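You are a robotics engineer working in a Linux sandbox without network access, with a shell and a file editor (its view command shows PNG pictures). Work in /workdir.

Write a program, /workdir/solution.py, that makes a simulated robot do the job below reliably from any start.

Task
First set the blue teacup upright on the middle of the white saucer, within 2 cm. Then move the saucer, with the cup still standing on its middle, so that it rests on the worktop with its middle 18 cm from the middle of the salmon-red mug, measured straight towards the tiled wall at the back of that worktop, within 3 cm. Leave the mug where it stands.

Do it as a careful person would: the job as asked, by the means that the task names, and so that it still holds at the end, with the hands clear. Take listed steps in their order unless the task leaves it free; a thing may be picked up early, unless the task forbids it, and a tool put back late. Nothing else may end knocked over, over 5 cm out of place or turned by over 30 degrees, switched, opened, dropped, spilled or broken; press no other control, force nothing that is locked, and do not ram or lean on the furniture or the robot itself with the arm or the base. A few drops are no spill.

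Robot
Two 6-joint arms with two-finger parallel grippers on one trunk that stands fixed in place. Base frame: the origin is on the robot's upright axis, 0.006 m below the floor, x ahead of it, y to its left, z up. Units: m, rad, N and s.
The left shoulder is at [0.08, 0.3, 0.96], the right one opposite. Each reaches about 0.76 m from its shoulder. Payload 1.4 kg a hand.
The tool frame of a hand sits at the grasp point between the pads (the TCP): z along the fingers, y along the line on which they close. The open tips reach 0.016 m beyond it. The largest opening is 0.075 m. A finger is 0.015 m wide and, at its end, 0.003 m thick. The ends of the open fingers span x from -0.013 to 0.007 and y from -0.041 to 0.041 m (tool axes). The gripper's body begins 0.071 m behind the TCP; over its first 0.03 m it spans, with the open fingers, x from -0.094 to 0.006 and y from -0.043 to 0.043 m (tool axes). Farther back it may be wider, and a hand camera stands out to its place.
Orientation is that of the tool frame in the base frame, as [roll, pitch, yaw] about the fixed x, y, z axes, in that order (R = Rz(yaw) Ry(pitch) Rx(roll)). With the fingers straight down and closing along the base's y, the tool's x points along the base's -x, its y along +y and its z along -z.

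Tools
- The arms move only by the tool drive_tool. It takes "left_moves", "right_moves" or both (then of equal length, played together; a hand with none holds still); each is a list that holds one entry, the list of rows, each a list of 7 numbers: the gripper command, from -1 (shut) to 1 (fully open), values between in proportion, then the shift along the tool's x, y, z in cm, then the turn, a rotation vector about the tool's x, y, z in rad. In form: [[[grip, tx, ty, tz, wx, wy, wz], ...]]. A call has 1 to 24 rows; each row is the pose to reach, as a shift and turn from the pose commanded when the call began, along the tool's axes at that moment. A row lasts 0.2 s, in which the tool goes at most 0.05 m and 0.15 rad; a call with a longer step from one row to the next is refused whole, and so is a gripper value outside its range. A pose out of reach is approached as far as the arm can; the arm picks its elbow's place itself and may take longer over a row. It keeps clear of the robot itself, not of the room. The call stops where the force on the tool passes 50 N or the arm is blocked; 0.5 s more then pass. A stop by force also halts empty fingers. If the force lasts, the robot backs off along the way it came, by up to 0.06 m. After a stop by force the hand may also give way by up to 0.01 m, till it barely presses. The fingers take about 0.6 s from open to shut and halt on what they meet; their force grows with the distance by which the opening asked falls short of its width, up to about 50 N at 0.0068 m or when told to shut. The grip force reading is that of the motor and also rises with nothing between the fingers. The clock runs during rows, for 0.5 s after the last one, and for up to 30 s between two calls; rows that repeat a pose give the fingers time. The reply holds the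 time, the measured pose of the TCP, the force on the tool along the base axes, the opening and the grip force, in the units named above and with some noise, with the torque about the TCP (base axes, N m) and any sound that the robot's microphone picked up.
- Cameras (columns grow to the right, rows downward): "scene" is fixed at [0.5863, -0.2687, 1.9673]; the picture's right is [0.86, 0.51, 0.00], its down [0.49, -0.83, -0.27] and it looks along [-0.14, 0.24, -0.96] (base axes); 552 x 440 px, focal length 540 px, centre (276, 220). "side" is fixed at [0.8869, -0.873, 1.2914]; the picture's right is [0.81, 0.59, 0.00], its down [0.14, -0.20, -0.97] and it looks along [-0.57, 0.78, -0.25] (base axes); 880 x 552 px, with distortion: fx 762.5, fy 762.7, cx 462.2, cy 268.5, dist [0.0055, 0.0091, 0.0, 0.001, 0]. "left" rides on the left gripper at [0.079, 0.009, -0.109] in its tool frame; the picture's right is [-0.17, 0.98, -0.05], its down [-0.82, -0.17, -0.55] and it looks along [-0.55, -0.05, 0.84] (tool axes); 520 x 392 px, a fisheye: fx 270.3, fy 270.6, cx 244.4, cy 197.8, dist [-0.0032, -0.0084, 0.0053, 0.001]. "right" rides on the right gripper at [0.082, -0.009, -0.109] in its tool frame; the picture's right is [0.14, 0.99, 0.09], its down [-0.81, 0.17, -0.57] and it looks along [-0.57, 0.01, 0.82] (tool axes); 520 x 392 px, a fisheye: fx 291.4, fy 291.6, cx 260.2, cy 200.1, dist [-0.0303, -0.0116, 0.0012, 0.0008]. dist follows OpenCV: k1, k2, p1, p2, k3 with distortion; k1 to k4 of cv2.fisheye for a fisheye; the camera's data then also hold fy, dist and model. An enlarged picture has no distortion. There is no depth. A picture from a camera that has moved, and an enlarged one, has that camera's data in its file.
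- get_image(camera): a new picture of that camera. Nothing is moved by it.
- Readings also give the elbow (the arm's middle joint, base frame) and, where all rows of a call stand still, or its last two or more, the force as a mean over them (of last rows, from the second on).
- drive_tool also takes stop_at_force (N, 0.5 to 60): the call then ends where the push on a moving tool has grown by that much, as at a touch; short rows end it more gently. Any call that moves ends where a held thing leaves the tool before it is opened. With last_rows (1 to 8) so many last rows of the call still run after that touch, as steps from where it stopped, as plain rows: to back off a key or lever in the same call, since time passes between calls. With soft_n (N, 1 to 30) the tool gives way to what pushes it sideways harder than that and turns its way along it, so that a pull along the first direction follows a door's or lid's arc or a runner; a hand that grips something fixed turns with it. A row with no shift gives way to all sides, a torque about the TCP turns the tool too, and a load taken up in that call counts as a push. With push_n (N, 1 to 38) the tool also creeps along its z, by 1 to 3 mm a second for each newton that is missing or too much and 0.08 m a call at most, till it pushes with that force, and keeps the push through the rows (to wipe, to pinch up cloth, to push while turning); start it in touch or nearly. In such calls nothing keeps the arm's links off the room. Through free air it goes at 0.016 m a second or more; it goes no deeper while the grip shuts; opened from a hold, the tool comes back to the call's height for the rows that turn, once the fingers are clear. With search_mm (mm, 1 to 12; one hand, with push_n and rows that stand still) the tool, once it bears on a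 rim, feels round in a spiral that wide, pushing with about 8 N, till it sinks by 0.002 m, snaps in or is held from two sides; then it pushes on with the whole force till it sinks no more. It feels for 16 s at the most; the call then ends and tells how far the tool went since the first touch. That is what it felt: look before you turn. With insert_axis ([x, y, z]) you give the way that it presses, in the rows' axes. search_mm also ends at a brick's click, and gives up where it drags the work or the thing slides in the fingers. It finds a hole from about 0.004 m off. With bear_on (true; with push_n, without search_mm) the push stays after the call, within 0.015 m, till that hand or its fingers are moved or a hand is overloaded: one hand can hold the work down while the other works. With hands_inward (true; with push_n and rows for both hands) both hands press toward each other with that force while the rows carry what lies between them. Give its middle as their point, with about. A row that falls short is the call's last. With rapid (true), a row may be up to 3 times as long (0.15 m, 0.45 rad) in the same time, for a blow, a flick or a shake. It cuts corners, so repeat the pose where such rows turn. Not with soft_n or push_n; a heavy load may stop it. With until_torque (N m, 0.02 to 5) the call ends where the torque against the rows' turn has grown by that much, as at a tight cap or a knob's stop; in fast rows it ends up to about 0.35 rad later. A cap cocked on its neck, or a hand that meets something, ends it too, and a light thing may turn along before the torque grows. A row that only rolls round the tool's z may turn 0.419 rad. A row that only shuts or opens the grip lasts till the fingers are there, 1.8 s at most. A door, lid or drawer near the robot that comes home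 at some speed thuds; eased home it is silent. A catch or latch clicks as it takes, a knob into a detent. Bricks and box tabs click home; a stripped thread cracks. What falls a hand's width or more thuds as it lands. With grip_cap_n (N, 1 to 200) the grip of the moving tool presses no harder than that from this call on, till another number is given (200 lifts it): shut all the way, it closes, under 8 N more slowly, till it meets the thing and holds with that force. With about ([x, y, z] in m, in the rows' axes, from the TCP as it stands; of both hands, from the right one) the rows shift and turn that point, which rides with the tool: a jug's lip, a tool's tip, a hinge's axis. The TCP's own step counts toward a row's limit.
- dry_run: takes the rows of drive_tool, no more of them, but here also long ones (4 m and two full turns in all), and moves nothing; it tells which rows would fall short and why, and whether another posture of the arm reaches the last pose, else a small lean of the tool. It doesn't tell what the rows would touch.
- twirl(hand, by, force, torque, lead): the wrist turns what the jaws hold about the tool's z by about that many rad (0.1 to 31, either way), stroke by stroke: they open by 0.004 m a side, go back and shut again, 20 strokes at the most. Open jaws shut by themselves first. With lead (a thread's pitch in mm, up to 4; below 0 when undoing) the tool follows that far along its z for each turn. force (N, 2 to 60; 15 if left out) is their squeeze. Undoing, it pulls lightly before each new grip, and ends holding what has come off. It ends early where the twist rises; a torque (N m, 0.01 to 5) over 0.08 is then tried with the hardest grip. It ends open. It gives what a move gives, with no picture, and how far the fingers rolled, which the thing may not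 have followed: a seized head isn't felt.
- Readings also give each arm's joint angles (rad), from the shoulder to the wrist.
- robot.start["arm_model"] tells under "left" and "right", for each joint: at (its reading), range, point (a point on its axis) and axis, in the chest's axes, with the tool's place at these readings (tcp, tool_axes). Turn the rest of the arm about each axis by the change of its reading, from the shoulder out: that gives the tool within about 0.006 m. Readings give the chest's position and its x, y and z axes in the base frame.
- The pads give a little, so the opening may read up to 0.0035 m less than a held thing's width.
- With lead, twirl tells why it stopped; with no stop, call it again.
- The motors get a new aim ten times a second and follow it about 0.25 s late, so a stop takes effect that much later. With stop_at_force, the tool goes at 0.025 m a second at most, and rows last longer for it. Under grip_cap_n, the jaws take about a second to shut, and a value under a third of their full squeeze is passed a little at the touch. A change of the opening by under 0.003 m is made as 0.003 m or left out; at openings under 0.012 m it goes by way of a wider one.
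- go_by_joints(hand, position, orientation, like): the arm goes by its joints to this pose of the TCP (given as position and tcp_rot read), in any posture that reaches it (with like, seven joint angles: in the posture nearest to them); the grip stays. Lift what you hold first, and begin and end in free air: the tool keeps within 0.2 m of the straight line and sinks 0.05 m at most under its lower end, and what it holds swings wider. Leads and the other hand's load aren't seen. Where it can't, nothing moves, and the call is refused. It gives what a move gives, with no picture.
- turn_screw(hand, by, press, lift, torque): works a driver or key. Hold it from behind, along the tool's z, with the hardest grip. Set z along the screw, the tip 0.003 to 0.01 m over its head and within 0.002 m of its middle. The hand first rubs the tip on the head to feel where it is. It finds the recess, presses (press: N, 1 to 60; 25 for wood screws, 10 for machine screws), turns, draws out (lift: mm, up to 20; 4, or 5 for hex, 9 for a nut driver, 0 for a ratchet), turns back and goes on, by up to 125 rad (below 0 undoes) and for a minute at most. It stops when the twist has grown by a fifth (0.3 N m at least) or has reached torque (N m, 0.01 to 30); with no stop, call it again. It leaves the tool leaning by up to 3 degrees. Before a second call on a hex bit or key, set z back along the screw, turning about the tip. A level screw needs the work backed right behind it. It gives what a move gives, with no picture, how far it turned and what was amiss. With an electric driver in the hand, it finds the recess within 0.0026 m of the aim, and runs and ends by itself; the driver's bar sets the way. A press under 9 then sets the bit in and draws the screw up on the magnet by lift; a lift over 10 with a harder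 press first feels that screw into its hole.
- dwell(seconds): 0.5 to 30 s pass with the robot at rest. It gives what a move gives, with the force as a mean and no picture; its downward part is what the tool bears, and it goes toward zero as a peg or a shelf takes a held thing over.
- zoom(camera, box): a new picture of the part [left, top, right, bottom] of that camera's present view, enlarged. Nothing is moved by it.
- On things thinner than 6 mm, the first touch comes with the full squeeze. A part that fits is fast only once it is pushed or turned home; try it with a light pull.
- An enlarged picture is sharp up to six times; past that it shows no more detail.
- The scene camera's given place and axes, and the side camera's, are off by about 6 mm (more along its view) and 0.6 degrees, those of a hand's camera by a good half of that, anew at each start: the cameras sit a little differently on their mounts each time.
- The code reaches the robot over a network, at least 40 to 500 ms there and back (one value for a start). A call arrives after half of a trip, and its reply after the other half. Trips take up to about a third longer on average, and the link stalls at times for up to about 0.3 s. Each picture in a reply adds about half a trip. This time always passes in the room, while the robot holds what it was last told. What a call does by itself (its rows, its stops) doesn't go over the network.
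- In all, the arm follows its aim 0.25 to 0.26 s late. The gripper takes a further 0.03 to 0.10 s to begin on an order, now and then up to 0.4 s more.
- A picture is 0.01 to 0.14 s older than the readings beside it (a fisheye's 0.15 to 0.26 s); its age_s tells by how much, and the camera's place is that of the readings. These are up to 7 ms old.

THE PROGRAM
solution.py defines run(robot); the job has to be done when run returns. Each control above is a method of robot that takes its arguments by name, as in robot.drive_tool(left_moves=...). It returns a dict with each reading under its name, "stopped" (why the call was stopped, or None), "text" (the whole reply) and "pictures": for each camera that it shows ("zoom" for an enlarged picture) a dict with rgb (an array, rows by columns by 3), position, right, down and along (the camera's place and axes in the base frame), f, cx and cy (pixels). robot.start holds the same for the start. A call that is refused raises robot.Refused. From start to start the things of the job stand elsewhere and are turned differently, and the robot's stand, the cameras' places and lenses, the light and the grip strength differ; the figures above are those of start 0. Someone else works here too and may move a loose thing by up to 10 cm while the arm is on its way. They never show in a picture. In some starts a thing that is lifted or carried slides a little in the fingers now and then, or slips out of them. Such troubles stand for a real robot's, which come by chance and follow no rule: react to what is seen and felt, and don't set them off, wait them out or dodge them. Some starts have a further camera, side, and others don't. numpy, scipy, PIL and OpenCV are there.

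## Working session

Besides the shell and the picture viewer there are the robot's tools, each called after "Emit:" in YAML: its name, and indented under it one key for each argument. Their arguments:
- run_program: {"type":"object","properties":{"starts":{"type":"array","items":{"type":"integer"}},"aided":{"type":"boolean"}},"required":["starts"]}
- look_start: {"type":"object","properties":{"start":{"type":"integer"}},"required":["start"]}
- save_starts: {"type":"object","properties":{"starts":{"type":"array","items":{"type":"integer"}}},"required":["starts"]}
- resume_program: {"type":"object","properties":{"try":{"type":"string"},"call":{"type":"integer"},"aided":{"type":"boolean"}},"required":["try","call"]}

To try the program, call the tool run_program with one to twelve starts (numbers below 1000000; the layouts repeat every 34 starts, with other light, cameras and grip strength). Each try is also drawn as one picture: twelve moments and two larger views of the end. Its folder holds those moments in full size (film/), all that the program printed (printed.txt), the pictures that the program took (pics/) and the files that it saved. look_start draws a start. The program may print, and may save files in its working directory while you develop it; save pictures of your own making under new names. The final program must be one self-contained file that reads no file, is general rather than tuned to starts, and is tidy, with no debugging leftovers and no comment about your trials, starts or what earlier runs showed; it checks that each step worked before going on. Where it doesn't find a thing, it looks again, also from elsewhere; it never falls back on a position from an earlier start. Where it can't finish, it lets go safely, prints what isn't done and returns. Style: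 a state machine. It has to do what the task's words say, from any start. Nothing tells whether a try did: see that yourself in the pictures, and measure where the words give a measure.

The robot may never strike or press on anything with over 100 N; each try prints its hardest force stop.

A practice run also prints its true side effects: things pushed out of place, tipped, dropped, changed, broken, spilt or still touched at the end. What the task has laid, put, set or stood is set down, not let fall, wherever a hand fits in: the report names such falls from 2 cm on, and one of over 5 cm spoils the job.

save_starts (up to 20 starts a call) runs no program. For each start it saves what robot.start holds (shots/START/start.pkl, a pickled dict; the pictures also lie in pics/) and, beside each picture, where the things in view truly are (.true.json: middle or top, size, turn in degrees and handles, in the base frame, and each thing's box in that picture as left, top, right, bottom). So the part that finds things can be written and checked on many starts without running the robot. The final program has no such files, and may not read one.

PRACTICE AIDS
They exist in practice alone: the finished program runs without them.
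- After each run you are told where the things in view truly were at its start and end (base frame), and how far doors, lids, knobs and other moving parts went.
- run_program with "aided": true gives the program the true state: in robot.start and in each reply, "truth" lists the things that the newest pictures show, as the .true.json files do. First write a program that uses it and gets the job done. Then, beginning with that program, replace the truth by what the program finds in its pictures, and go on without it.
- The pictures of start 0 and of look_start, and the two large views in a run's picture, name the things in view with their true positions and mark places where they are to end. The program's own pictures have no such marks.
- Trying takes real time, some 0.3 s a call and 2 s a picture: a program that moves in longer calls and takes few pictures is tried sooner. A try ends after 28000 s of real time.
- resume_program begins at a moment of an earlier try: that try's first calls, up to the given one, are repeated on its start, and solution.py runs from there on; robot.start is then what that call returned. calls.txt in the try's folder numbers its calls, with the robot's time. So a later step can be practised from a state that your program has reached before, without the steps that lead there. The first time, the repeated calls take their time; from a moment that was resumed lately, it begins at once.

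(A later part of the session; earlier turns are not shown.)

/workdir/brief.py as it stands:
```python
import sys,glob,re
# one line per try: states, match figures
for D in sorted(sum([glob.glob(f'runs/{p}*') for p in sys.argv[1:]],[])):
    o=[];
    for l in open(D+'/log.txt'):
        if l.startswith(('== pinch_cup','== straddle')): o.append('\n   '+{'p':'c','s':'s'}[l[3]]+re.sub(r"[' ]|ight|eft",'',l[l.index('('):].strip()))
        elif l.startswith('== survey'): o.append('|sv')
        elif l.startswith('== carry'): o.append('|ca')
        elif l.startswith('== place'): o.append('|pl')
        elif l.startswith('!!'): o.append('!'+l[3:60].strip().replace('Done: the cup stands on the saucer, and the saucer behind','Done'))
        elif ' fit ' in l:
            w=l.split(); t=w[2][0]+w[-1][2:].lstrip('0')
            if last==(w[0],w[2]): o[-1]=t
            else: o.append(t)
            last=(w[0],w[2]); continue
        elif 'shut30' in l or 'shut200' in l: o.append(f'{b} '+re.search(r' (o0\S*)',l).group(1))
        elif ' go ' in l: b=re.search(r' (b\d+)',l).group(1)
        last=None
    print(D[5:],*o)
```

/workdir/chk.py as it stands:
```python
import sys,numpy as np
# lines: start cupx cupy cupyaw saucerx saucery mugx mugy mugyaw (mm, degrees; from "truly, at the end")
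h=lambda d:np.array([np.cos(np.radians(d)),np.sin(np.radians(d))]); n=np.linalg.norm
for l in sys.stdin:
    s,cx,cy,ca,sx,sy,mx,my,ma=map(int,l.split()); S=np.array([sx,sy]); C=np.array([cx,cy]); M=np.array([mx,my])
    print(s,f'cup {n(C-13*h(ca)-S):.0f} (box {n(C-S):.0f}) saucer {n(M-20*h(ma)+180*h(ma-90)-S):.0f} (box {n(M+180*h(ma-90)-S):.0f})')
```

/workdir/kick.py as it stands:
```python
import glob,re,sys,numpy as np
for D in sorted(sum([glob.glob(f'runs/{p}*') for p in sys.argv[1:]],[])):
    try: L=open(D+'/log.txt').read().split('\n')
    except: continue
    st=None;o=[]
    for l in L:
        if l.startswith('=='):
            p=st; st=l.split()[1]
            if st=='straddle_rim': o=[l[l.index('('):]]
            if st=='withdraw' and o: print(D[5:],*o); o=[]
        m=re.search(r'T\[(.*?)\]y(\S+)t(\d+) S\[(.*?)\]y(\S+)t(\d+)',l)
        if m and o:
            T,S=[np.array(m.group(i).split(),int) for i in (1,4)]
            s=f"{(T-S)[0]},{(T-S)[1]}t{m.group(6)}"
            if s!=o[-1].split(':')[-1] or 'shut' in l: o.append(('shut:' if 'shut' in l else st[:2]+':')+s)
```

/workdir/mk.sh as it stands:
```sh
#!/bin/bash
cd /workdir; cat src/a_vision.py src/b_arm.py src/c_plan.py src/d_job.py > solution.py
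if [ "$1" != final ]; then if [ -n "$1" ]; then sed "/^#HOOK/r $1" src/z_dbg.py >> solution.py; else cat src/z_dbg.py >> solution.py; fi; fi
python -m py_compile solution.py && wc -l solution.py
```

View /workdir/runs/039_start215/film.png

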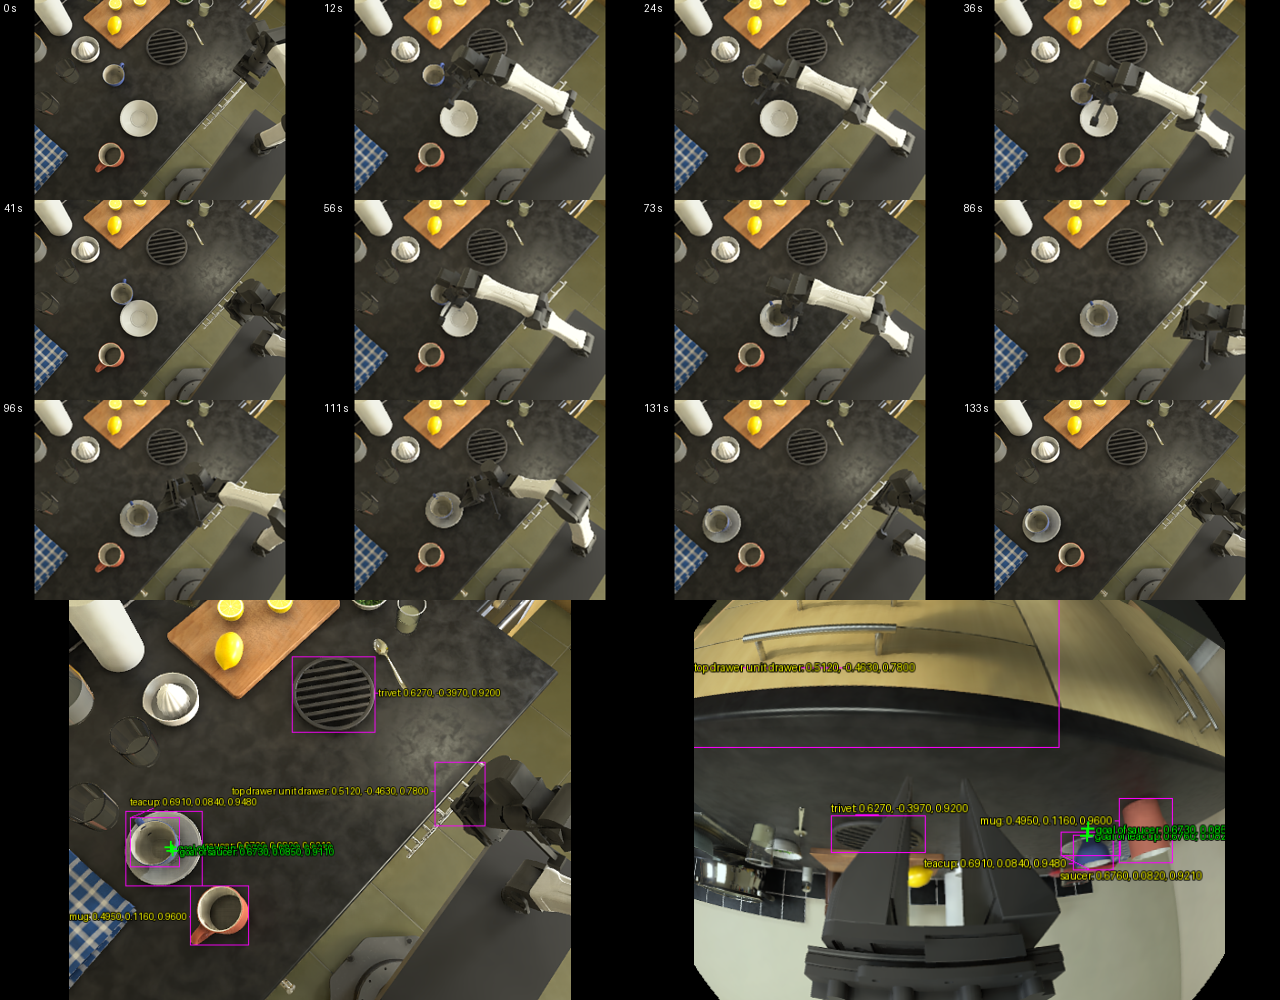

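Emit:
run_program:
  starts: [216,217,218,219,220,221,222,223,224,225,226,227]

```text
start 216: the program ran to its end; ended at 204 s after 108 calls; force stops 0; side effects: none; picture: runs/040_start216/film.png
truly, at the start (base frame, m): teacup middle [0.674, -0.165, 0.931], turned -99.0 degrees; saucer middle [0.507, -0.144, 0.91], turned 19.0 degrees; deep worktop top [0.867, -0.118, 0.9], turned -93.0 degrees; lid middle [0.527, 0.294, 0.995], turned -41.0 degrees; tumbler middle [0.433, -0.379, 0.946], turned -77.0 degrees; spice jar middle [0.527, 0.294, 0.95], turned -41.0 degrees; mug middle [0.444, 0.101, 0.948], turned 87.0 degrees; top drawer unit drawer middle [0.534, -0.435, 0.769], slid to 0.0 (shut 0.0, open 0.475); teaspoon middle [0.634, -0.493, 0.907], turned -18.0 degrees
truly, at the end (base frame, m): teacup middle [0.624, 0.067, 0.937], turned -57.0 degrees; saucer middle [0.621, 0.077, 0.91], turned 47.0 degrees; deep worktop top [0.867, -0.118, 0.9], turned -93.0 degrees; tumbler middle [0.47, -0.368, 0.946], turned -66.0 degrees; lid middle [0.527, 0.294, 0.995], turned -41.0 degrees; spice jar middle [0.527, 0.294, 0.95], turned -41.0 degrees; mug middle [0.444, 0.101, 0.948], turned 87.0 degrees; top drawer unit drawer middle [0.534, -0.435, 0.769], slid to 0.0 (shut 0.0, open 0.475); trivet middle [0.655, -0.353, 0.909], turned -101.0 degrees
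truly, parts that move: top drawer unit drawer slides from 0 (shut) to 475 (open) mm: 0 at the start, 0 to 0 on the way, 0 at the end; second drawer unit drawer slides from 0 (shut) to 475 (open) mm: 0 at the start, 0 to 0 on the way, 0 at the end
pinch_saucer: the fingers have missed the saucer
pinch_saucer: the fingers have missed the saucer
pinch_saucer: the fingers have missed the saucer
Done: the cup stands on the saucer, and the saucer behind the mug.

start 217: the program ran to its end; ended at 91 s after 59 calls; force stops 0; side effects: none; picture: runs/040_start217/film.png
truly, at the start (base frame, m): teacup middle [0.622, -0.109, 0.945], turned -88.0 degrees; saucer middle [0.466, -0.176, 0.924], turned -121.0 degrees; deep worktop top [0.836, -0.082, 0.914], turned -90.0 degrees; box grater middle [0.407, -0.413, 1.032], turned 110.0 degrees; olive oil bottle middle [0.507, 0.235, 1.058], turned 41.0 degrees; lid middle [0.507, 0.235, 1.195], turned 41.0 degrees; mug middle [0.433, 0.037, 0.959], turned 90.0 degrees; teaspoon middle [0.562, -0.508, 0.921], turned 52.0 degrees; juice glass middle [0.583, -0.587, 0.955], turned -122.0 degrees; top drawer unit drawer middle [0.515, -0.412, 0.783], slid to 0.0 (shut 0.0, open 0.475); trivet middle [0.616, -0.293, 0.923], turned -76.0 degrees
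truly, at the end (base frame, m): teacup middle [0.617, 0.022, 0.951], turned -18.0 degrees; saucer middle [0.612, 0.024, 0.924], turned -59.0 degrees; deep worktop top [0.836, -0.082, 0.914], turned -90.0 degrees; box grater middle [0.407, -0.413, 1.032], turned 110.0 degrees; olive oil bottle middle [0.507, 0.235, 1.058], turned 41.0 degrees; lid middle [0.507, 0.235, 1.195], turned 41.0 degrees; mug middle [0.433, 0.037, 0.959], turned 90.0 degrees; top drawer unit drawer middle [0.515, -0.412, 0.783], slid to 0.0 (shut 0.0, open 0.475); trivet middle [0.616, -0.293, 0.923], turned -76.0 degrees; teaspoon middle [0.562, -0.508, 0.921], turned 52.0 degrees
truly, parts that move: top drawer unit drawer slides from 0 (shut) to 475 (open) mm: 0 at the start, 0 to 0 on the way, 0 at the end; second drawer unit drawer slides from 0 (shut) to 475 (open) mm: 0 at the start, 0 to 0 on the way, 0 at the end
Done: the cup stands on the saucer, and the saucer behind the mug.

start 218: the program ran to its end; ended at 472 s after 237 calls; force stops 0; side effects: none; picture: runs/040_start218/film.png
truly, at the start (base frame, m): teacup middle [0.741, -0.053, 0.948], turned -100.0 degrees; saucer middle [0.494, -0.103, 0.927], turned 53.0 degrees; deep worktop top [0.895, -0.044, 0.917], turned -85.0 degrees; top drawer unit drawer middle [0.604, -0.4, 0.786], slid to 0.0 (shut 0.0, open 0.475); mug middle [0.441, 0.18, 0.965], turned 95.0 degrees; trivet middle [0.69, -0.36, 0.926], turned -32.0 degrees; second drawer unit drawer middle [0.604, -0.4, 0.642], slid to 0.0 (shut 0.0, open 0.475)
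truly, at the end (base frame, m): teacup middle [0.635, 0.182, 0.954], turned 25.0 degrees; saucer middle [0.62, 0.178, 0.927], turned 59.0 degrees; deep worktop top [0.895, -0.044, 0.917], turned -85.0 degrees; mug middle [0.441, 0.18, 0.965], turned 95.0 degrees
truly, parts that move: top drawer unit drawer slides from 0 (shut) to 475 (open) mm: 0 at the start, 0 to 0 on the way, 0 at the end; second drawer unit drawer slides from 0 (shut) to 475 (open) mm: 0 at the start, 0 to 0 on the way, 0 at the end
slide_saucer: the cup has shifted on the saucer
slide_saucer: the cup has shifted on the saucer
slide_saucer: the cup has shifted on the saucer
pinch_cup: the fingers have missed the cup
slide_saucer: the cup has shifted on the saucer
Done: the cup stands on the saucer, and the saucer behind the mug.

start 219: the program ran to its end; ended at 101 s after 61 calls; force stops 0; side effects: none; picture: runs/040_start219/film.png
truly, at the start (base frame, m): teacup middle [0.664, -0.077, 0.938], turned -101.0 degrees; saucer middle [0.501, -0.269, 0.917], turned -158.0 degrees; deep worktop top [0.89, -0.12, 0.907], turned -94.0 degrees; kitchen roll middle [0.454, -0.528, 1.026], turned 179.0 degrees; box grater middle [0.555, 0.27, 1.025], turned 139.0 degrees; mug middle [0.459, 0.055, 0.951], turned 86.0 degrees; top drawer unit drawer middle [0.548, -0.427, 0.776], slid to 0.0 (shut 0.0, open 0.475); teaspoon middle [0.61, -0.51, 0.914], turned 46.0 degrees
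truly, at the end (base frame, m): teacup middle [0.645, 0.022, 0.944], turned -50.0 degrees; saucer middle [0.635, 0.031, 0.917], turned -98.0 degrees; deep worktop top [0.89, -0.12, 0.907], turned -94.0 degrees; kitchen roll middle [0.454, -0.528, 1.026], turned 179.0 degrees; box grater middle [0.555, 0.27, 1.025], turned 139.0 degrees; mug middle [0.459, 0.055, 0.951], turned 86.0 degrees; top drawer unit drawer middle [0.548, -0.427, 0.776], slid to 0.0 (shut 0.0, open 0.475)
truly, parts that move: top drawer unit drawer slides from 0 (shut) to 475 (open) mm: 0 at the start, 0 to 0 on the way, 0 at the end; second drawer unit drawer slides from 0 (shut) to 475 (open) mm: 0 at the start, 0 to 0 on the way, 0 at the end
Done: the cup stands on the saucer, and the saucer behind the mug.

start 220: the program ran to its end; ended at 111 s after 59 calls; force stops 0; side effects: none; picture: runs/040_start220/film.png
truly, at the start (base frame, m): teacup middle [0.646, -0.017, 0.949], turned -94.0 degrees; saucer middle [0.486, -0.068, 0.928], turned -100.0 degrees; deep worktop top [0.876, -0.038, 0.918], turned -85.0 degrees; bag of flour middle [0.473, 0.346, 1.012], turned 41.0 degrees; top drawer unit drawer middle [0.588, -0.396, 0.787], slid to 0.0 (shut 0.0, open 0.475); mug middle [0.415, 0.17, 0.965], turned 95.0 degrees; second drawer unit drawer middle [0.588, -0.396, 0.643], slid to 0.0 (shut 0.0, open 0.475); trivet middle [0.685, -0.339, 0.927], turned -48.0 degrees
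truly, at the end (base frame, m): teacup middle [0.608, 0.158, 0.955], turned -52.0 degrees; saucer middle [0.601, 0.167, 0.928], turned -81.0 degrees; deep worktop top [0.876, -0.038, 0.918], turned -85.0 degrees; mug middle [0.415, 0.17, 0.965], turned 95.0 degrees; bag of flour middle [0.473, 0.346, 1.012], turned 41.0 degrees; top drawer unit drawer middle [0.588, -0.396, 0.787], slid to 0.0 (shut 0.0, open 0.475)
truly, parts that move: top drawer unit drawer slides from 0 (shut) to 475 (open) mm: 0 at the start, 0 to 0 on the way, 0 at the end; second drawer unit drawer slides from 0 (shut) to 475 (open) mm: 0 at the start, 0 to 0 on the way, 0 at the end; right crockery cupboard door turns from 0 (shut) to 108 (open) degrees: 0 at the start, 0 to 0 on the way, 0 at the end
Done: the cup stands on the saucer, and the saucer behind the mug.

start 221: the program ran to its end; ended at 101 s after 62 calls; force stops 0; side effects: none; picture: runs/040_start221/film.png
truly, at the start (base frame, m): teacup middle [0.705, -0.069, 0.942], turned -90.0 degrees; saucer middle [0.504, -0.153, 0.921], turned -168.0 degrees; deep worktop top [0.852, -0.104, 0.911], turned -90.0 degrees; tumbler middle [0.386, -0.387, 0.957], turned 58.0 degrees; mug middle [0.406, 0.171, 0.957], turned 90.0 degrees; box grater middle [0.492, 0.414, 1.029], turned 178.0 degrees; top drawer unit drawer middle [0.532, -0.434, 0.78], slid to 0.0 (shut 0.0, open 0.475); juice glass middle [0.603, -0.657, 0.952], turned -149.0 degrees; teaspoon middle [0.646, -0.512, 0.918], turned -47.0 degrees; trivet middle [0.641, -0.305, 0.92], turned -58.0 degrees
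truly, at the end (base frame, m): teacup middle [0.595, 0.157, 0.948], turned -6.0 degrees; saucer middle [0.581, 0.156, 0.921], turned -97.0 degrees; deep worktop top [0.852, -0.104, 0.911], turned -90.0 degrees; tumbler middle [0.386, -0.387, 0.957], turned 58.0 degrees; mug middle [0.406, 0.171, 0.957], turned 90.0 degrees; box grater middle [0.492, 0.414, 1.029], turned 178.0 degrees; top drawer unit drawer middle [0.532, -0.434, 0.78], slid to 0.0 (shut 0.0, open 0.475); trivet middle [0.641, -0.305, 0.92], turned -58.0 degrees
truly, parts that move: top drawer unit drawer slides from 0 (shut) to 475 (open) mm: 0 at the start, 0 to 0 on the way, 0 at the end; second drawer unit drawer slides from 0 (shut) to 475 (open) mm: 0 at the start, 0 to 0 on the way, 0 at the end; right crockery cupboard door turns from 0 (shut) to 108 (open) degrees: 0 at the start, 0 to 0 on the way, 0 at the end
Done: the cup stands on the saucer, and the saucer behind the mug.

start 222: the program ran to its end; ended at 92 s after 58 calls; force stops 0; side effects: none; picture: runs/040_start222/film.png
truly, at the start (base frame, m): teacup middle [0.675, -0.008, 0.936], turned -96.0 degrees; saucer middle [0.477, -0.091, 0.915], turned -30.0 degrees; box grater middle [0.531, 0.327, 1.023], turned 144.0 degrees; squash bottle middle [0.466, -0.349, 1.019], turned -30.0 degrees; mug middle [0.445, 0.089, 0.955], turned 84.0 degrees; squash bottle cap middle [0.466, -0.349, 1.129], turned -30.0 degrees; top drawer unit drawer middle [0.515, -0.361, 0.774], slid to 0.0 (shut 0.0, open 0.475); teaspoon middle [0.647, -0.469, 0.912], turned -51.0 degrees
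truly, at the end (base frame, m): teacup middle [0.625, 0.037, 0.943], turned -88.0 degrees; saucer middle [0.625, 0.047, 0.915], turned -10.0 degrees; squash bottle middle [0.466, -0.349, 1.019], turned -30.0 degrees; squash bottle cap middle [0.466, -0.349, 1.129], turned -30.0 degrees; box grater middle [0.531, 0.327, 1.023], turned 144.0 degrees; mug middle [0.445, 0.089, 0.955], turned 84.0 degrees; top drawer unit drawer middle [0.515, -0.361, 0.774], slid to 0.0 (shut 0.0, open 0.475); trivet middle [0.633, -0.28, 0.914], turned -95.0 degrees; juice glass middle [0.564, -0.578, 0.947], turned -151.0 degrees
truly, parts that move: top drawer unit drawer slides from 0 (shut) to 475 (open) mm: 0 at the start, 0 to 0 on the way, 0 at the end; second drawer unit drawer slides from 0 (shut) to 475 (open) mm: 0 at the start, 0 to 0 on the way, 0 at the end
Done: the cup stands on the saucer, and the saucer behind the mug.

start 223: the program ran to its end; ended at 105 s after 61 calls; force stops 0; side effects: none; picture: runs/040_start223/film.png
truly, at the start (base frame, m): teacup middle [0.755, -0.135, 0.947], turned -91.0 degrees; saucer middle [0.522, -0.036, 0.926], turned -74.0 degrees; deep worktop top [0.914, -0.064, 0.916], turned -87.0 degrees; mug middle [0.469, 0.153, 0.963], turned 93.0 degrees; spice jar middle [0.519, -0.238, 0.966], turned 111.0 degrees; lid middle [0.519, -0.238, 1.011], turned 111.0 degrees; potato masher middle [0.532, 0.321, 1.033], turned 179.0 degrees; top drawer unit drawer middle [0.611, -0.41, 0.785], slid to 0.0 (shut 0.0, open 0.475); left crockery cupboard door middle [0.377, 0.377, 0.517], turned to 0.0 degrees (shut 0.0, open 108.0); second drawer unit drawer middle [0.611, -0.41, 0.642], slid to 0.0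 (shut 0.0, open 0.475); trivet middle [0.729, -0.312, 0.925], turned -67.0 degrees; right crockery cupboard door middle [0.392, 0.048, 0.517], turned to 0.0 degrees (shut 0.0, open 108.0); teaspoon middle [0.682, -0.501, 0.923], turned 1.0 degrees
truly, at the end (base frame, m): teacup middle [0.66, 0.144, 0.954], turned -28.0 degrees; saucer middle [0.648, 0.147, 0.926], turned -46.0 degrees; deep worktop top [0.914, -0.064, 0.916], turned -87.0 degrees; lid middle [0.519, -0.238, 1.011], turned 111.0 degrees; mug middle [0.469, 0.153, 0.963], turned 93.0 degrees; spice jar middle [0.519, -0.238, 0.966], turned 111.0 degrees; potato masher middle [0.532, 0.321, 1.033], turned 179.0 degrees
truly, parts that move: top drawer unit drawer slides from 0 (shut) to 475 (open) mm: 0 at the start, 0 to 0 on the way, 0 at the end; left crockery cupboard door turns from 0 (shut) to 108 (open) degrees: 0 at the start, 0 to 0 on the way, 0 at the end; second drawer unit drawer slides from 0 (shut) to 475 (open) mm: 0 at the start, 0 to 0 on the way, 0 at the end; right crockery cupboard door turns from 0 (shut) to 108 (open) degrees: 0 at the start, 0 to 0 on the way, 0 at the end
Done: the cup stands on the saucer, and the saucer behind the mug.

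start 224: the program ran to its end; ended at 104 s after 59 calls; force stops 0; side effects: none; picture: runs/040_start224/film.png
truly, at the start (base frame, m): teacup middle [0.707, 0.023, 0.948], turned -88.0 degrees; saucer middle [0.497, -0.081, 0.927], turned 61.0 degrees; deep worktop top [0.882, 0.031, 0.917], turned -96.0 degrees; condiment bottle middle [0.497, 0.353, 1.034], turned -87.0 degrees; lid middle [0.497, 0.353, 1.145], turned -87.0 degrees; mug middle [0.497, 0.198, 0.962], turned 84.0 degrees; oven temperature dial middle [0.493, -0.726, 0.82], turned to 0.0 degrees (shut 0.0, open 270.0); juice glass middle [0.647, -0.419, 0.958], turned -109.0 degrees; top drawer unit drawer middle [0.53, -0.264, 0.786], slid to 0.0 (shut 0.0, open 0.475)
truly, at the end (base frame, m): teacup middle [0.676, 0.153, 0.954], turned -76.0 degrees; saucer middle [0.675, 0.161, 0.927], turned 80.0 degrees; deep worktop top [0.882, 0.031, 0.917], turned -96.0 degrees; condiment bottle middle [0.497, 0.353, 1.034], turned -87.0 degrees; lid middle [0.497, 0.353, 1.145], turned -87.0 degrees; mug middle [0.497, 0.198, 0.962], turned 84.0 degrees; top drawer unit drawer middle [0.53, -0.264, 0.786], slid to 0.0 (shut 0.0, open 0.475); juice glass middle [0.647, -0.419, 0.958], turned -109.0 degrees
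truly, parts that move: oven temperature dial turns from 0 (shut) to 270 (open) degrees: 0 at the start, 0 to 0 on the way, 0 at the end; top drawer unit drawer slides from 0 (shut) to 475 (open) mm: 0 at the start, 0 to 0 on the way, 0 at the end; second drawer unit drawer slides from 0 (shut) to 475 (open) mm: 0 at the start, 0 to 0 on the way, 0 at the end
Done: the cup stands on the saucer, and the saucer behind the mug.

start 225: the program ran to its end; ended at 206 s after 107 calls; force stops 0; side effects: none; picture: runs/040_start225/film.png
truly, at the start (base frame, m): teacup middle [0.671, -0.026, 0.934], turned -102.0 degrees; saucer middle [0.515, -0.142, 0.913], turned 89.0 degrees; deep worktop top [0.874, -0.013, 0.903], turned -84.0 degrees; kitchen roll middle [0.442, 0.409, 1.021], turned 173.0 degrees; bag of flour middle [0.502, -0.457, 0.997], turned 164.0 degrees; top drawer unit drawer middle [0.591, -0.376, 0.772], slid to 0.0 (shut 0.0, open 0.475); mug middle [0.437, 0.203, 0.952], turned 96.0 degrees; second drawer unit drawer middle [0.591, -0.376, 0.628], slid to 0.0 (shut 0.0, open 0.475); trivet middle [0.691, -0.234, 0.912], turned -74.0 degrees; teaspoon middle [0.698, -0.433, 0.91], turned 17.0 degrees; condiment bottle middle [0.551, 0.048, 1.02], turned 19.0 degrees
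truly, at the end (base frame, m): teacup middle [0.606, 0.183, 0.94], turned -75.0 degrees; saucer middle [0.605, 0.193, 0.913], turned 113.0 degrees; deep worktop top [0.874, -0.013, 0.903], turned -84.0 degrees; kitchen roll middle [0.442, 0.422, 1.021], turned 173.0 degrees; mug middle [0.434, 0.202, 0.952], turned 96.0 degrees; bag of flour middle [0.502, -0.457, 0.997], turned 164.0 degrees; condiment bottle middle [0.551, 0.048, 1.02], turned 19.0 degrees; lid middle [0.551, 0.048, 1.131], turned 19.0 degrees
truly, parts that move: top drawer unit drawer slides from 0 (shut) to 475 (open) mm: 0 at the start, 0 to 0 on the way, 0 at the end; second drawer unit drawer slides from 0 (shut) to 475 (open) mm: 0 at the start, 0 to 0 on the way, 0 at the end
Done: the cup stands on the saucer, and the saucer behind the mug.

start 226: the program ran to its end; ended at 104 s after 60 calls; force stops 0; side effects: none; picture: runs/040_start226/film.png
truly, at the start (base frame, m): teacup middle [0.698, -0.133, 0.937], turned -86.0 degrees; saucer middle [0.477, -0.154, 0.916], turned 158.0 degrees; deep worktop top [0.866, -0.157, 0.906], turned -94.0 degrees; squash bottle middle [0.438, -0.361, 1.02], turned -38.0 degrees; squash bottle cap middle [0.438, -0.361, 1.129], turned -38.0 degrees; mug middle [0.432, 0.057, 0.951], turned 86.0 degrees; top drawer unit drawer middle [0.526, -0.466, 0.775], slid to 0.0 (shut 0.0, open 0.475); trivet middle [0.633, -0.376, 0.915], turned -76.0 degrees
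truly, at the end (base frame, m): teacup middle [0.615, 0.015, 0.943], turned -82.0 degrees; saucer middle [0.614, 0.025, 0.916], turned -163.0 degrees; deep worktop top [0.866, -0.157, 0.906], turned -94.0 degrees; squash bottle middle [0.438, -0.361, 1.02], turned -38.0 degrees; squash bottle cap middle [0.438, -0.361, 1.129], turned -38.0 degrees; mug middle [0.432, 0.057, 0.951], turned 86.0 degrees; trivet middle [0.633, -0.376, 0.915], turned -76.0 degrees; top drawer unit drawer middle [0.526, -0.466, 0.775], slid to 0.0 (shut 0.0, open 0.475)
truly, parts that move: top drawer unit drawer slides from 0 (shut) to 475 (open) mm: 0 at the start, 0 to 0 on the way, 0 at the end; second drawer unit drawer slides from 0 (shut) to 475 (open) mm: 0 at the start, 0 to 0 on the way, 0 at the end; right crockery cupboard door turns from 0 (shut) to 108 (open) degrees: 0 at the start, 0 to 0 on the way, 0 at the end
Done: the cup stands on the saucer, and the saucer behind the mug.

start 227: the program ran to its end; ended at 124 s after 61 calls; force stops 0; side effects: none; picture: runs/040_start227/film.png
truly, at the start (base frame, m): teacup middle [0.728, -0.051, 0.94], turned -82.0 degrees; saucer middle [0.56, 0.049, 0.919], turned 169.0 degrees; deep worktop top [0.865, 0.041, 0.91], turned -83.0 degrees; top drawer unit drawer middle [0.589, -0.326, 0.778], slid to 0.0 (shut 0.0, open 0.475); mug middle [0.446, 0.243, 0.958], turned 97.0 degrees; trivet middle [0.659, -0.268, 0.918], turned -74.0 degrees; second drawer unit drawer middle [0.589, -0.326, 0.635], slid to 0.0 (shut 0.0, open 0.475)
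truly, at the end (base frame, m): teacup middle [0.631, 0.239, 0.947], turned -44.0 degrees; saucer middle [0.624, 0.248, 0.919], turned -162.0 degrees; deep worktop top [0.865, 0.041, 0.91], turned -83.0 degrees; mug middle [0.446, 0.243, 0.958], turned 97.0 degrees; top drawer unit drawer middle [0.589, -0.326, 0.778], slid to 0.0 (shut 0.0, open 0.475); trivet middle [0.659, -0.268, 0.918], turned -74.0 degrees
truly, parts that move: top drawer unit drawer slides from 0 (shut) to 475 (open) mm: 0 at the start, 0 to 0 on the way, 0 at the end; second drawer unit drawer slides from 0 (shut) to 475 (open) mm: 0 at the start, 0 to 0 on the way, 0 at the end
Done: the cup stands on the saucer, and the saucer behind the mug.
```

```bash
cd /workdir && python chk.py <<'E'
216 624 67 -57 621 77 444 101 87
217 617 22 -18 612 24 433 37 90
218 635 182 25 620 178 441 180 95
219 645 22 -50 635 31 459 55 86
220 608 158 -52 601 167 415 170 95
221 595 157 -6 581 156 406 171 90
222 625 37 -88 625 47 445 89 84
223 660 144 -28 648 147 469 153 93
224 676 153 -76 675 161 497 198 84
225 606 183 -75 605 193 434 202 96
226 615 15 -82 614 25 432 57 86
227 631 239 -44 624 248 446 243 97
E
./mk.sh
```

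```text
216 cup 4 (box 10) saucer 6 (box 15)
217 cup 8 (box 5) saucer 7 (box 13)
218 cup 4 (box 16) saucer 3 (box 18)
219 cup 2 (box 13) saucer 9 (box 12)
220 cup 2 (box 11) saucer 5 (box 20)
221 cup 3 (box 14) saucer 7 (box 16)
222 cup 3 (box 10) saucer 5 (box 23)
223 cup 3 (box 12) saucer 5 (box 15)
224 cup 5 (box 8) saucer 2 (box 18)
225 cup 3 (box 10) saucer 13 (box 29)
226 cup 3 (box 10) saucer 4 (box 20)
227 cup 2 (box 11) saucer 4 (box 17)
1250 solution.py
```

Emit:
run_program:
  starts: [216,218]
  aided: true

```text
start 216: the program ran to its end; ended at 110 s after 60 calls; force stops 0; side effects: none; picture: runs/041_start216/film.png
truly, at the start (base frame, m): teacup middle [0.674, -0.165, 0.931], turned -99.0 degrees; saucer middle [0.507, -0.144, 0.91], turned 19.0 degrees; deep worktop top [0.867, -0.118, 0.9], turned -93.0 degrees; lid middle [0.527, 0.294, 0.995], turned -41.0 degrees; tumbler middle [0.433, -0.379, 0.946], turned -77.0 degrees; spice jar middle [0.527, 0.294, 0.95], turned -41.0 degrees; mug middle [0.444, 0.101, 0.948], turned 87.0 degrees; top drawer unit drawer middle [0.534, -0.435, 0.769], slid to 0.0 (shut 0.0, open 0.475); teaspoon middle [0.634, -0.493, 0.907], turned -18.0 degrees
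truly, at the end (base frame, m): teacup middle [0.63, 0.071, 0.937], turned -25.0 degrees; saucer middle [0.622, 0.077, 0.91], turned 57.0 degrees; deep worktop top [0.867, -0.118, 0.9], turned -93.0 degrees; tumbler middle [0.433, -0.379, 0.946], turned -77.0 degrees; lid middle [0.527, 0.294, 0.995], turned -41.0 degrees; spice jar middle [0.527, 0.294, 0.95], turned -41.0 degrees; mug middle [0.444, 0.101, 0.948], turned 87.0 degrees; top drawer unit drawer middle [0.534, -0.435, 0.769], slid to 0.0 (shut 0.0, open 0.475); trivet middle [0.655, -0.353, 0.909], turned -101.0 degrees
truly, parts that move: top drawer unit drawer slides from 0 (shut) to 475 (open) mm: 0 at the start, 0 to 0 on the way, 0 at the end; second drawer unit drawer slides from 0 (shut) to 475 (open) mm: 0 at the start, 0 to 0 on the way, 0 at the end

start 218: the program ran to its end; ended at 466 s after 232 calls; force stops 0; side effects: none; picture: runs/041_start218/film.png
truly, at the start (base frame, m): teacup middle [0.741, -0.053, 0.948], turned -100.0 degrees; saucer middle [0.494, -0.103, 0.927], turned 53.0 degrees; deep worktop top [0.895, -0.044, 0.917], turned -85.0 degrees; top drawer unit drawer middle [0.604, -0.4, 0.786], slid to 0.0 (shut 0.0, open 0.475); mug middle [0.441, 0.18, 0.965], turned 95.0 degrees; trivet middle [0.69, -0.36, 0.926], turned -32.0 degrees; second drawer unit drawer middle [0.604, -0.4, 0.642], slid to 0.0 (shut 0.0, open 0.475)
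truly, at the end (base frame, m): teacup middle [0.634, 0.188, 0.954], turned 39.0 degrees; saucer middle [0.621, 0.176, 0.927], turned 66.0 degrees; deep worktop top [0.895, -0.044, 0.917], turned -85.0 degrees; mug middle [0.441, 0.18, 0.965], turned 95.0 degrees
truly, parts that move: top drawer unit drawer slides from 0 (shut) to 475 (open) mm: 0 at the start, 0 to 0 on the way, 0 at the end; second drawer unit drawer slides from 0 (shut) to 475 (open) mm: 0 at the start, 0 to 0 on the way, 0 at the end; right crockery cupboard door turns from 0 (shut) to 108 (open) degrees: 0 at the start, 0 to 0 on the way, 0 at the end
```

```bash
cd /workdir && python brief.py 041 | sed -E 's/ [scm]\.([01][0-9]|[5-9][0-9])//g' | cut -c1-200; python kick.py 041 | cut -c1-200; sed -n "/== straddle_rim/,/== let_go/p" runs/041_start218/log.txt | grep -vE "^==|fit cup" | sed -E 's/s1.000//' | cut -c1-140 | head -34; sed -n "/== straddle_rim/,/== slide/p" runs/041_start216/log.txt | grep -vE "^==|fit cup" | sed -E 's/s1.000//' | cut -c1-140
```

```text
041_start216 |sv 
   c(r,-1,-5,0) b24 o0.0056 |ca |pl |sv 
   s(r,1,20,67) s.39 b67 o0.0008 s.46 |sv !Done !END cup [-4 -1] t0 saucer [-1  5] t=108.1
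041_start218 |sv 
   c(r,1,25,0) !pinch_cup: the cup has been moved |sv 
   c(r,-1,10,0) b35 o0.0041 |ca !carry_cup: stopped in row 4 (right hand): the held thing |sv 
   c(r,1,25,0) b28 o0.0048 |ca |pl |sv 
   s(r,1,30,67) b70 o0.0005 s.40 !slide_saucer: the cup has shifted on the saucer |sv 
   c(r,1,5,0) b11 o0.005 |ca |pl s.46 |sv 
   s(r,1,50,67) b69 o0.0007 s.46 !slide_saucer: the cup has shifted on the saucer |sv 
   c(r,1,5,0) b11 o0.0048 |ca |pl |sv 
   s(r,-1,-10,67) b69 o0.0007 s.47 !slide_saucer: the cup has shifted on the saucer |sv 
   c(r,1,10,0) b12 o0.0041 |ca |pl |sv 
   s(r,1,50,67) b71 o0.0005 s.44 |sv !Done !END cup [3 4] t0 saucer [-1 -1] t=463.4
041_start216 ('right', 1, 20, 67) st:-2,3t0 shut:-3,1t3 sl:-3,2t1 sl:-3,2t0 sl:-4,0t0 sl:-4,-1t0
041_start218 ('right', 1, 30, 67) st:3,2t0 pi:2,2t0 shut:15,-14t5 sl:14,-12t1 le:13,-12t0
041_start218 ('right', 1, 50, 67) st:-5,11t0 pi:-5,12t0 shut:17,10t3 sl:16,9t0
041_start218 ('right', -1, -10, 67) st:2,2t0 shut:3,22t4 sl:3,19t0
041_start218 ('right', 1, 50, 67) st:3,1t0 shut:5,3t2 sl:5,3t1 sl:5,2t0 sl:4,2t0 sl:5,3t0 sl:3,5t0 sl:3,4t0
  71 fit saucer [ 489 -106  946] ax[-4. -1.]  m0.61
  72 go [ 403 -161  961] err[ 0  0 -1] b70 e2.57 L0.0 o0.0269 T[ 497 -101  954]y-56t0 S[ 494 -103  927]y53t0
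  73 fit saucer [ 486 -108  946] ax[-4. -1.]  m0.56
  74 go [ 427 -149  961] err[ 1 -1 -2] b70 e2.48 L0.0 o0.0269 T[ 497 -101  954]y-56t0 S[ 494 -103  927]y53t0
  75 go [ 426 -149  960] err[-1 -1 -3] b70 e2.48 L0.0 o0.0079 T[ 496 -101  954]y-56t0 S[ 494 -103  927]y53t0
  76 shut200 [ 426 -149  961] o0.0005 T[ 512 -118  954]y-59t5 S[ 497 -104  930]y51t5
  77 fit saucer [ 486 -108  948] ax[-1. -5.]  m0.40
  78 go [ 425 -149  959] err[-2 -1 -4] b70 e2.50 L0.0 o0.0005 T[ 511 -117  954]y-59t1 S[ 497 -105  928]y51t1
  79 fit saucer [ 507 -103  916] ax[-0. -0.]  m0.82
!! slide_saucer: the cup has shifted on the saucer
  116 fit saucer [ 510 -139  941] ax[-5.  0.]  m0.61
  117 go [ 448 -219  957] err[ 0  0 -2] b69 e2.39 L0.0 o0.0242 T[ 505 -119  954]y-14t0 S[ 510 -130  927]y45t0
  118 fit saucer [ 507 -140  942] ax[-5.  1.]  m0.58
  119 go [ 463 -196  957] err[-2  1 -3] b69 e2.34 L0.0 o0.0242 T[ 505 -119  954]y-14t0 S[ 510 -130  927]y45t0
  120 go [ 464 -196  959] err[ 0  1 -1] b69 e2.33 L0.0 o0.0084 T[ 505 -118  954]y-14t0 S[ 510 -130  927]y45t0
  121 shut200 [ 464 -197  959] o0.0007 T[ 529 -120  955]y-14t3 S[ 512 -130  929]y44t3
  122 fit saucer [ 506 -140  944] ax[-1. -0.]  m0.46
  123 go [ 464 -198  956] err[-1 -1 -4] b71 e2.37 L0.0 o0.0007 T[ 528 -121  954]y-14t0 S[ 512 -130  927]y44t0
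  124 fit saucer [ 522 -128  916] ax[-0. -0.]  m0.90
!! slide_saucer: the cup has shifted on the saucer
  161 fit saucer [ 500 -113  936] ax[-3. -1.]  m0.64
  162 go [401 -92 951] err[ 0 -1 -2] b69 e2.33 L0.0 o0.0266 T[ 514 -128  954]y10t0 S[ 512 -130  927]y44t0
  163 fit saucer [ 497 -113  934] ax[-3. -1.]  m0.62
  164 go [428 -97 951] err[-1 -1 -1] b69 e2.29 L0.0 o0.0266 T[ 514 -128  954]y10t0 S[ 512 -130  927]y44t0
  165 go [428 -96 953] err[0 0 0] b69 e2.29 L0.0 o0.0074 T[ 514 -128  954]y10t0 S[ 512 -130  927]y44t0
  166 shut200 [429 -95 954] o0.0007 T[ 516 -107  955]y2t4 S[ 513 -129  929]y45t4
  167 fit saucer [ 497 -113  938] ax[-2.  3.]  m0.47
  168 go [429 -95 953] err[1 1 1] b70 e2.32 L0.0 o0.0007 T[ 517 -107  954]y3t0 S[ 514 -126  927]y46t0
  169 fit saucer [ 524 -123  916] ax[-0. -0.]  m0.93
!! slide_saucer: the cup has shifted on the saucer
  207 fit saucer [ 512 -137  943] ax[-5.  1.]  m0.64
  208 go [ 450 -217  959] err[-1  0 -1] b71 e2.41 L0.0 o0.024 T[ 517 -125  954]y19t0 S[ 514 -126  927]y46t0
  209 fit saucer [ 510 -136  942] ax[-5.  1.]  m0.61
  210 go [ 468 -194  957] err[ 0 -1 -3] b71 e2.35 L0.0 o0.024 T[ 517 -125  954]y19t0 S[ 514 -126  927]y46t0
  39 fit saucer [ 506 -151  896] ax[ 1. -2.]  m0.58
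  40 go [ 413 -191  916] err[-1  0 -2] b66 e2.59 L0.0 o0.0266 T[ 505 -141  937]y-64t0 S[ 507 -144  910]y19t0
  41 fit saucer [ 509 -151  894] ax[ 1. -2.]  m0.39
  42 go [ 445 -181  915] err[0 0 0] b67 e2.47 L0.0 o0.0266 T[ 505 -141  937]y-64t0 S[ 507 -144  910]y19t0
  43 go [ 445 -181  914] err[-1  0 -1] b67 e2.47 L0.0 o0.0073 T[ 505 -141  937]y-64t0 S[ 507 -144  910]y19t0
  44 shut200 [ 445 -181  916] o0.0008 T[ 505 -144  938]y-64t3 S[ 508 -145  912]y18t3
  45 fit saucer [ 508 -153  896] ax[ 1. -5.]  m0.46
```

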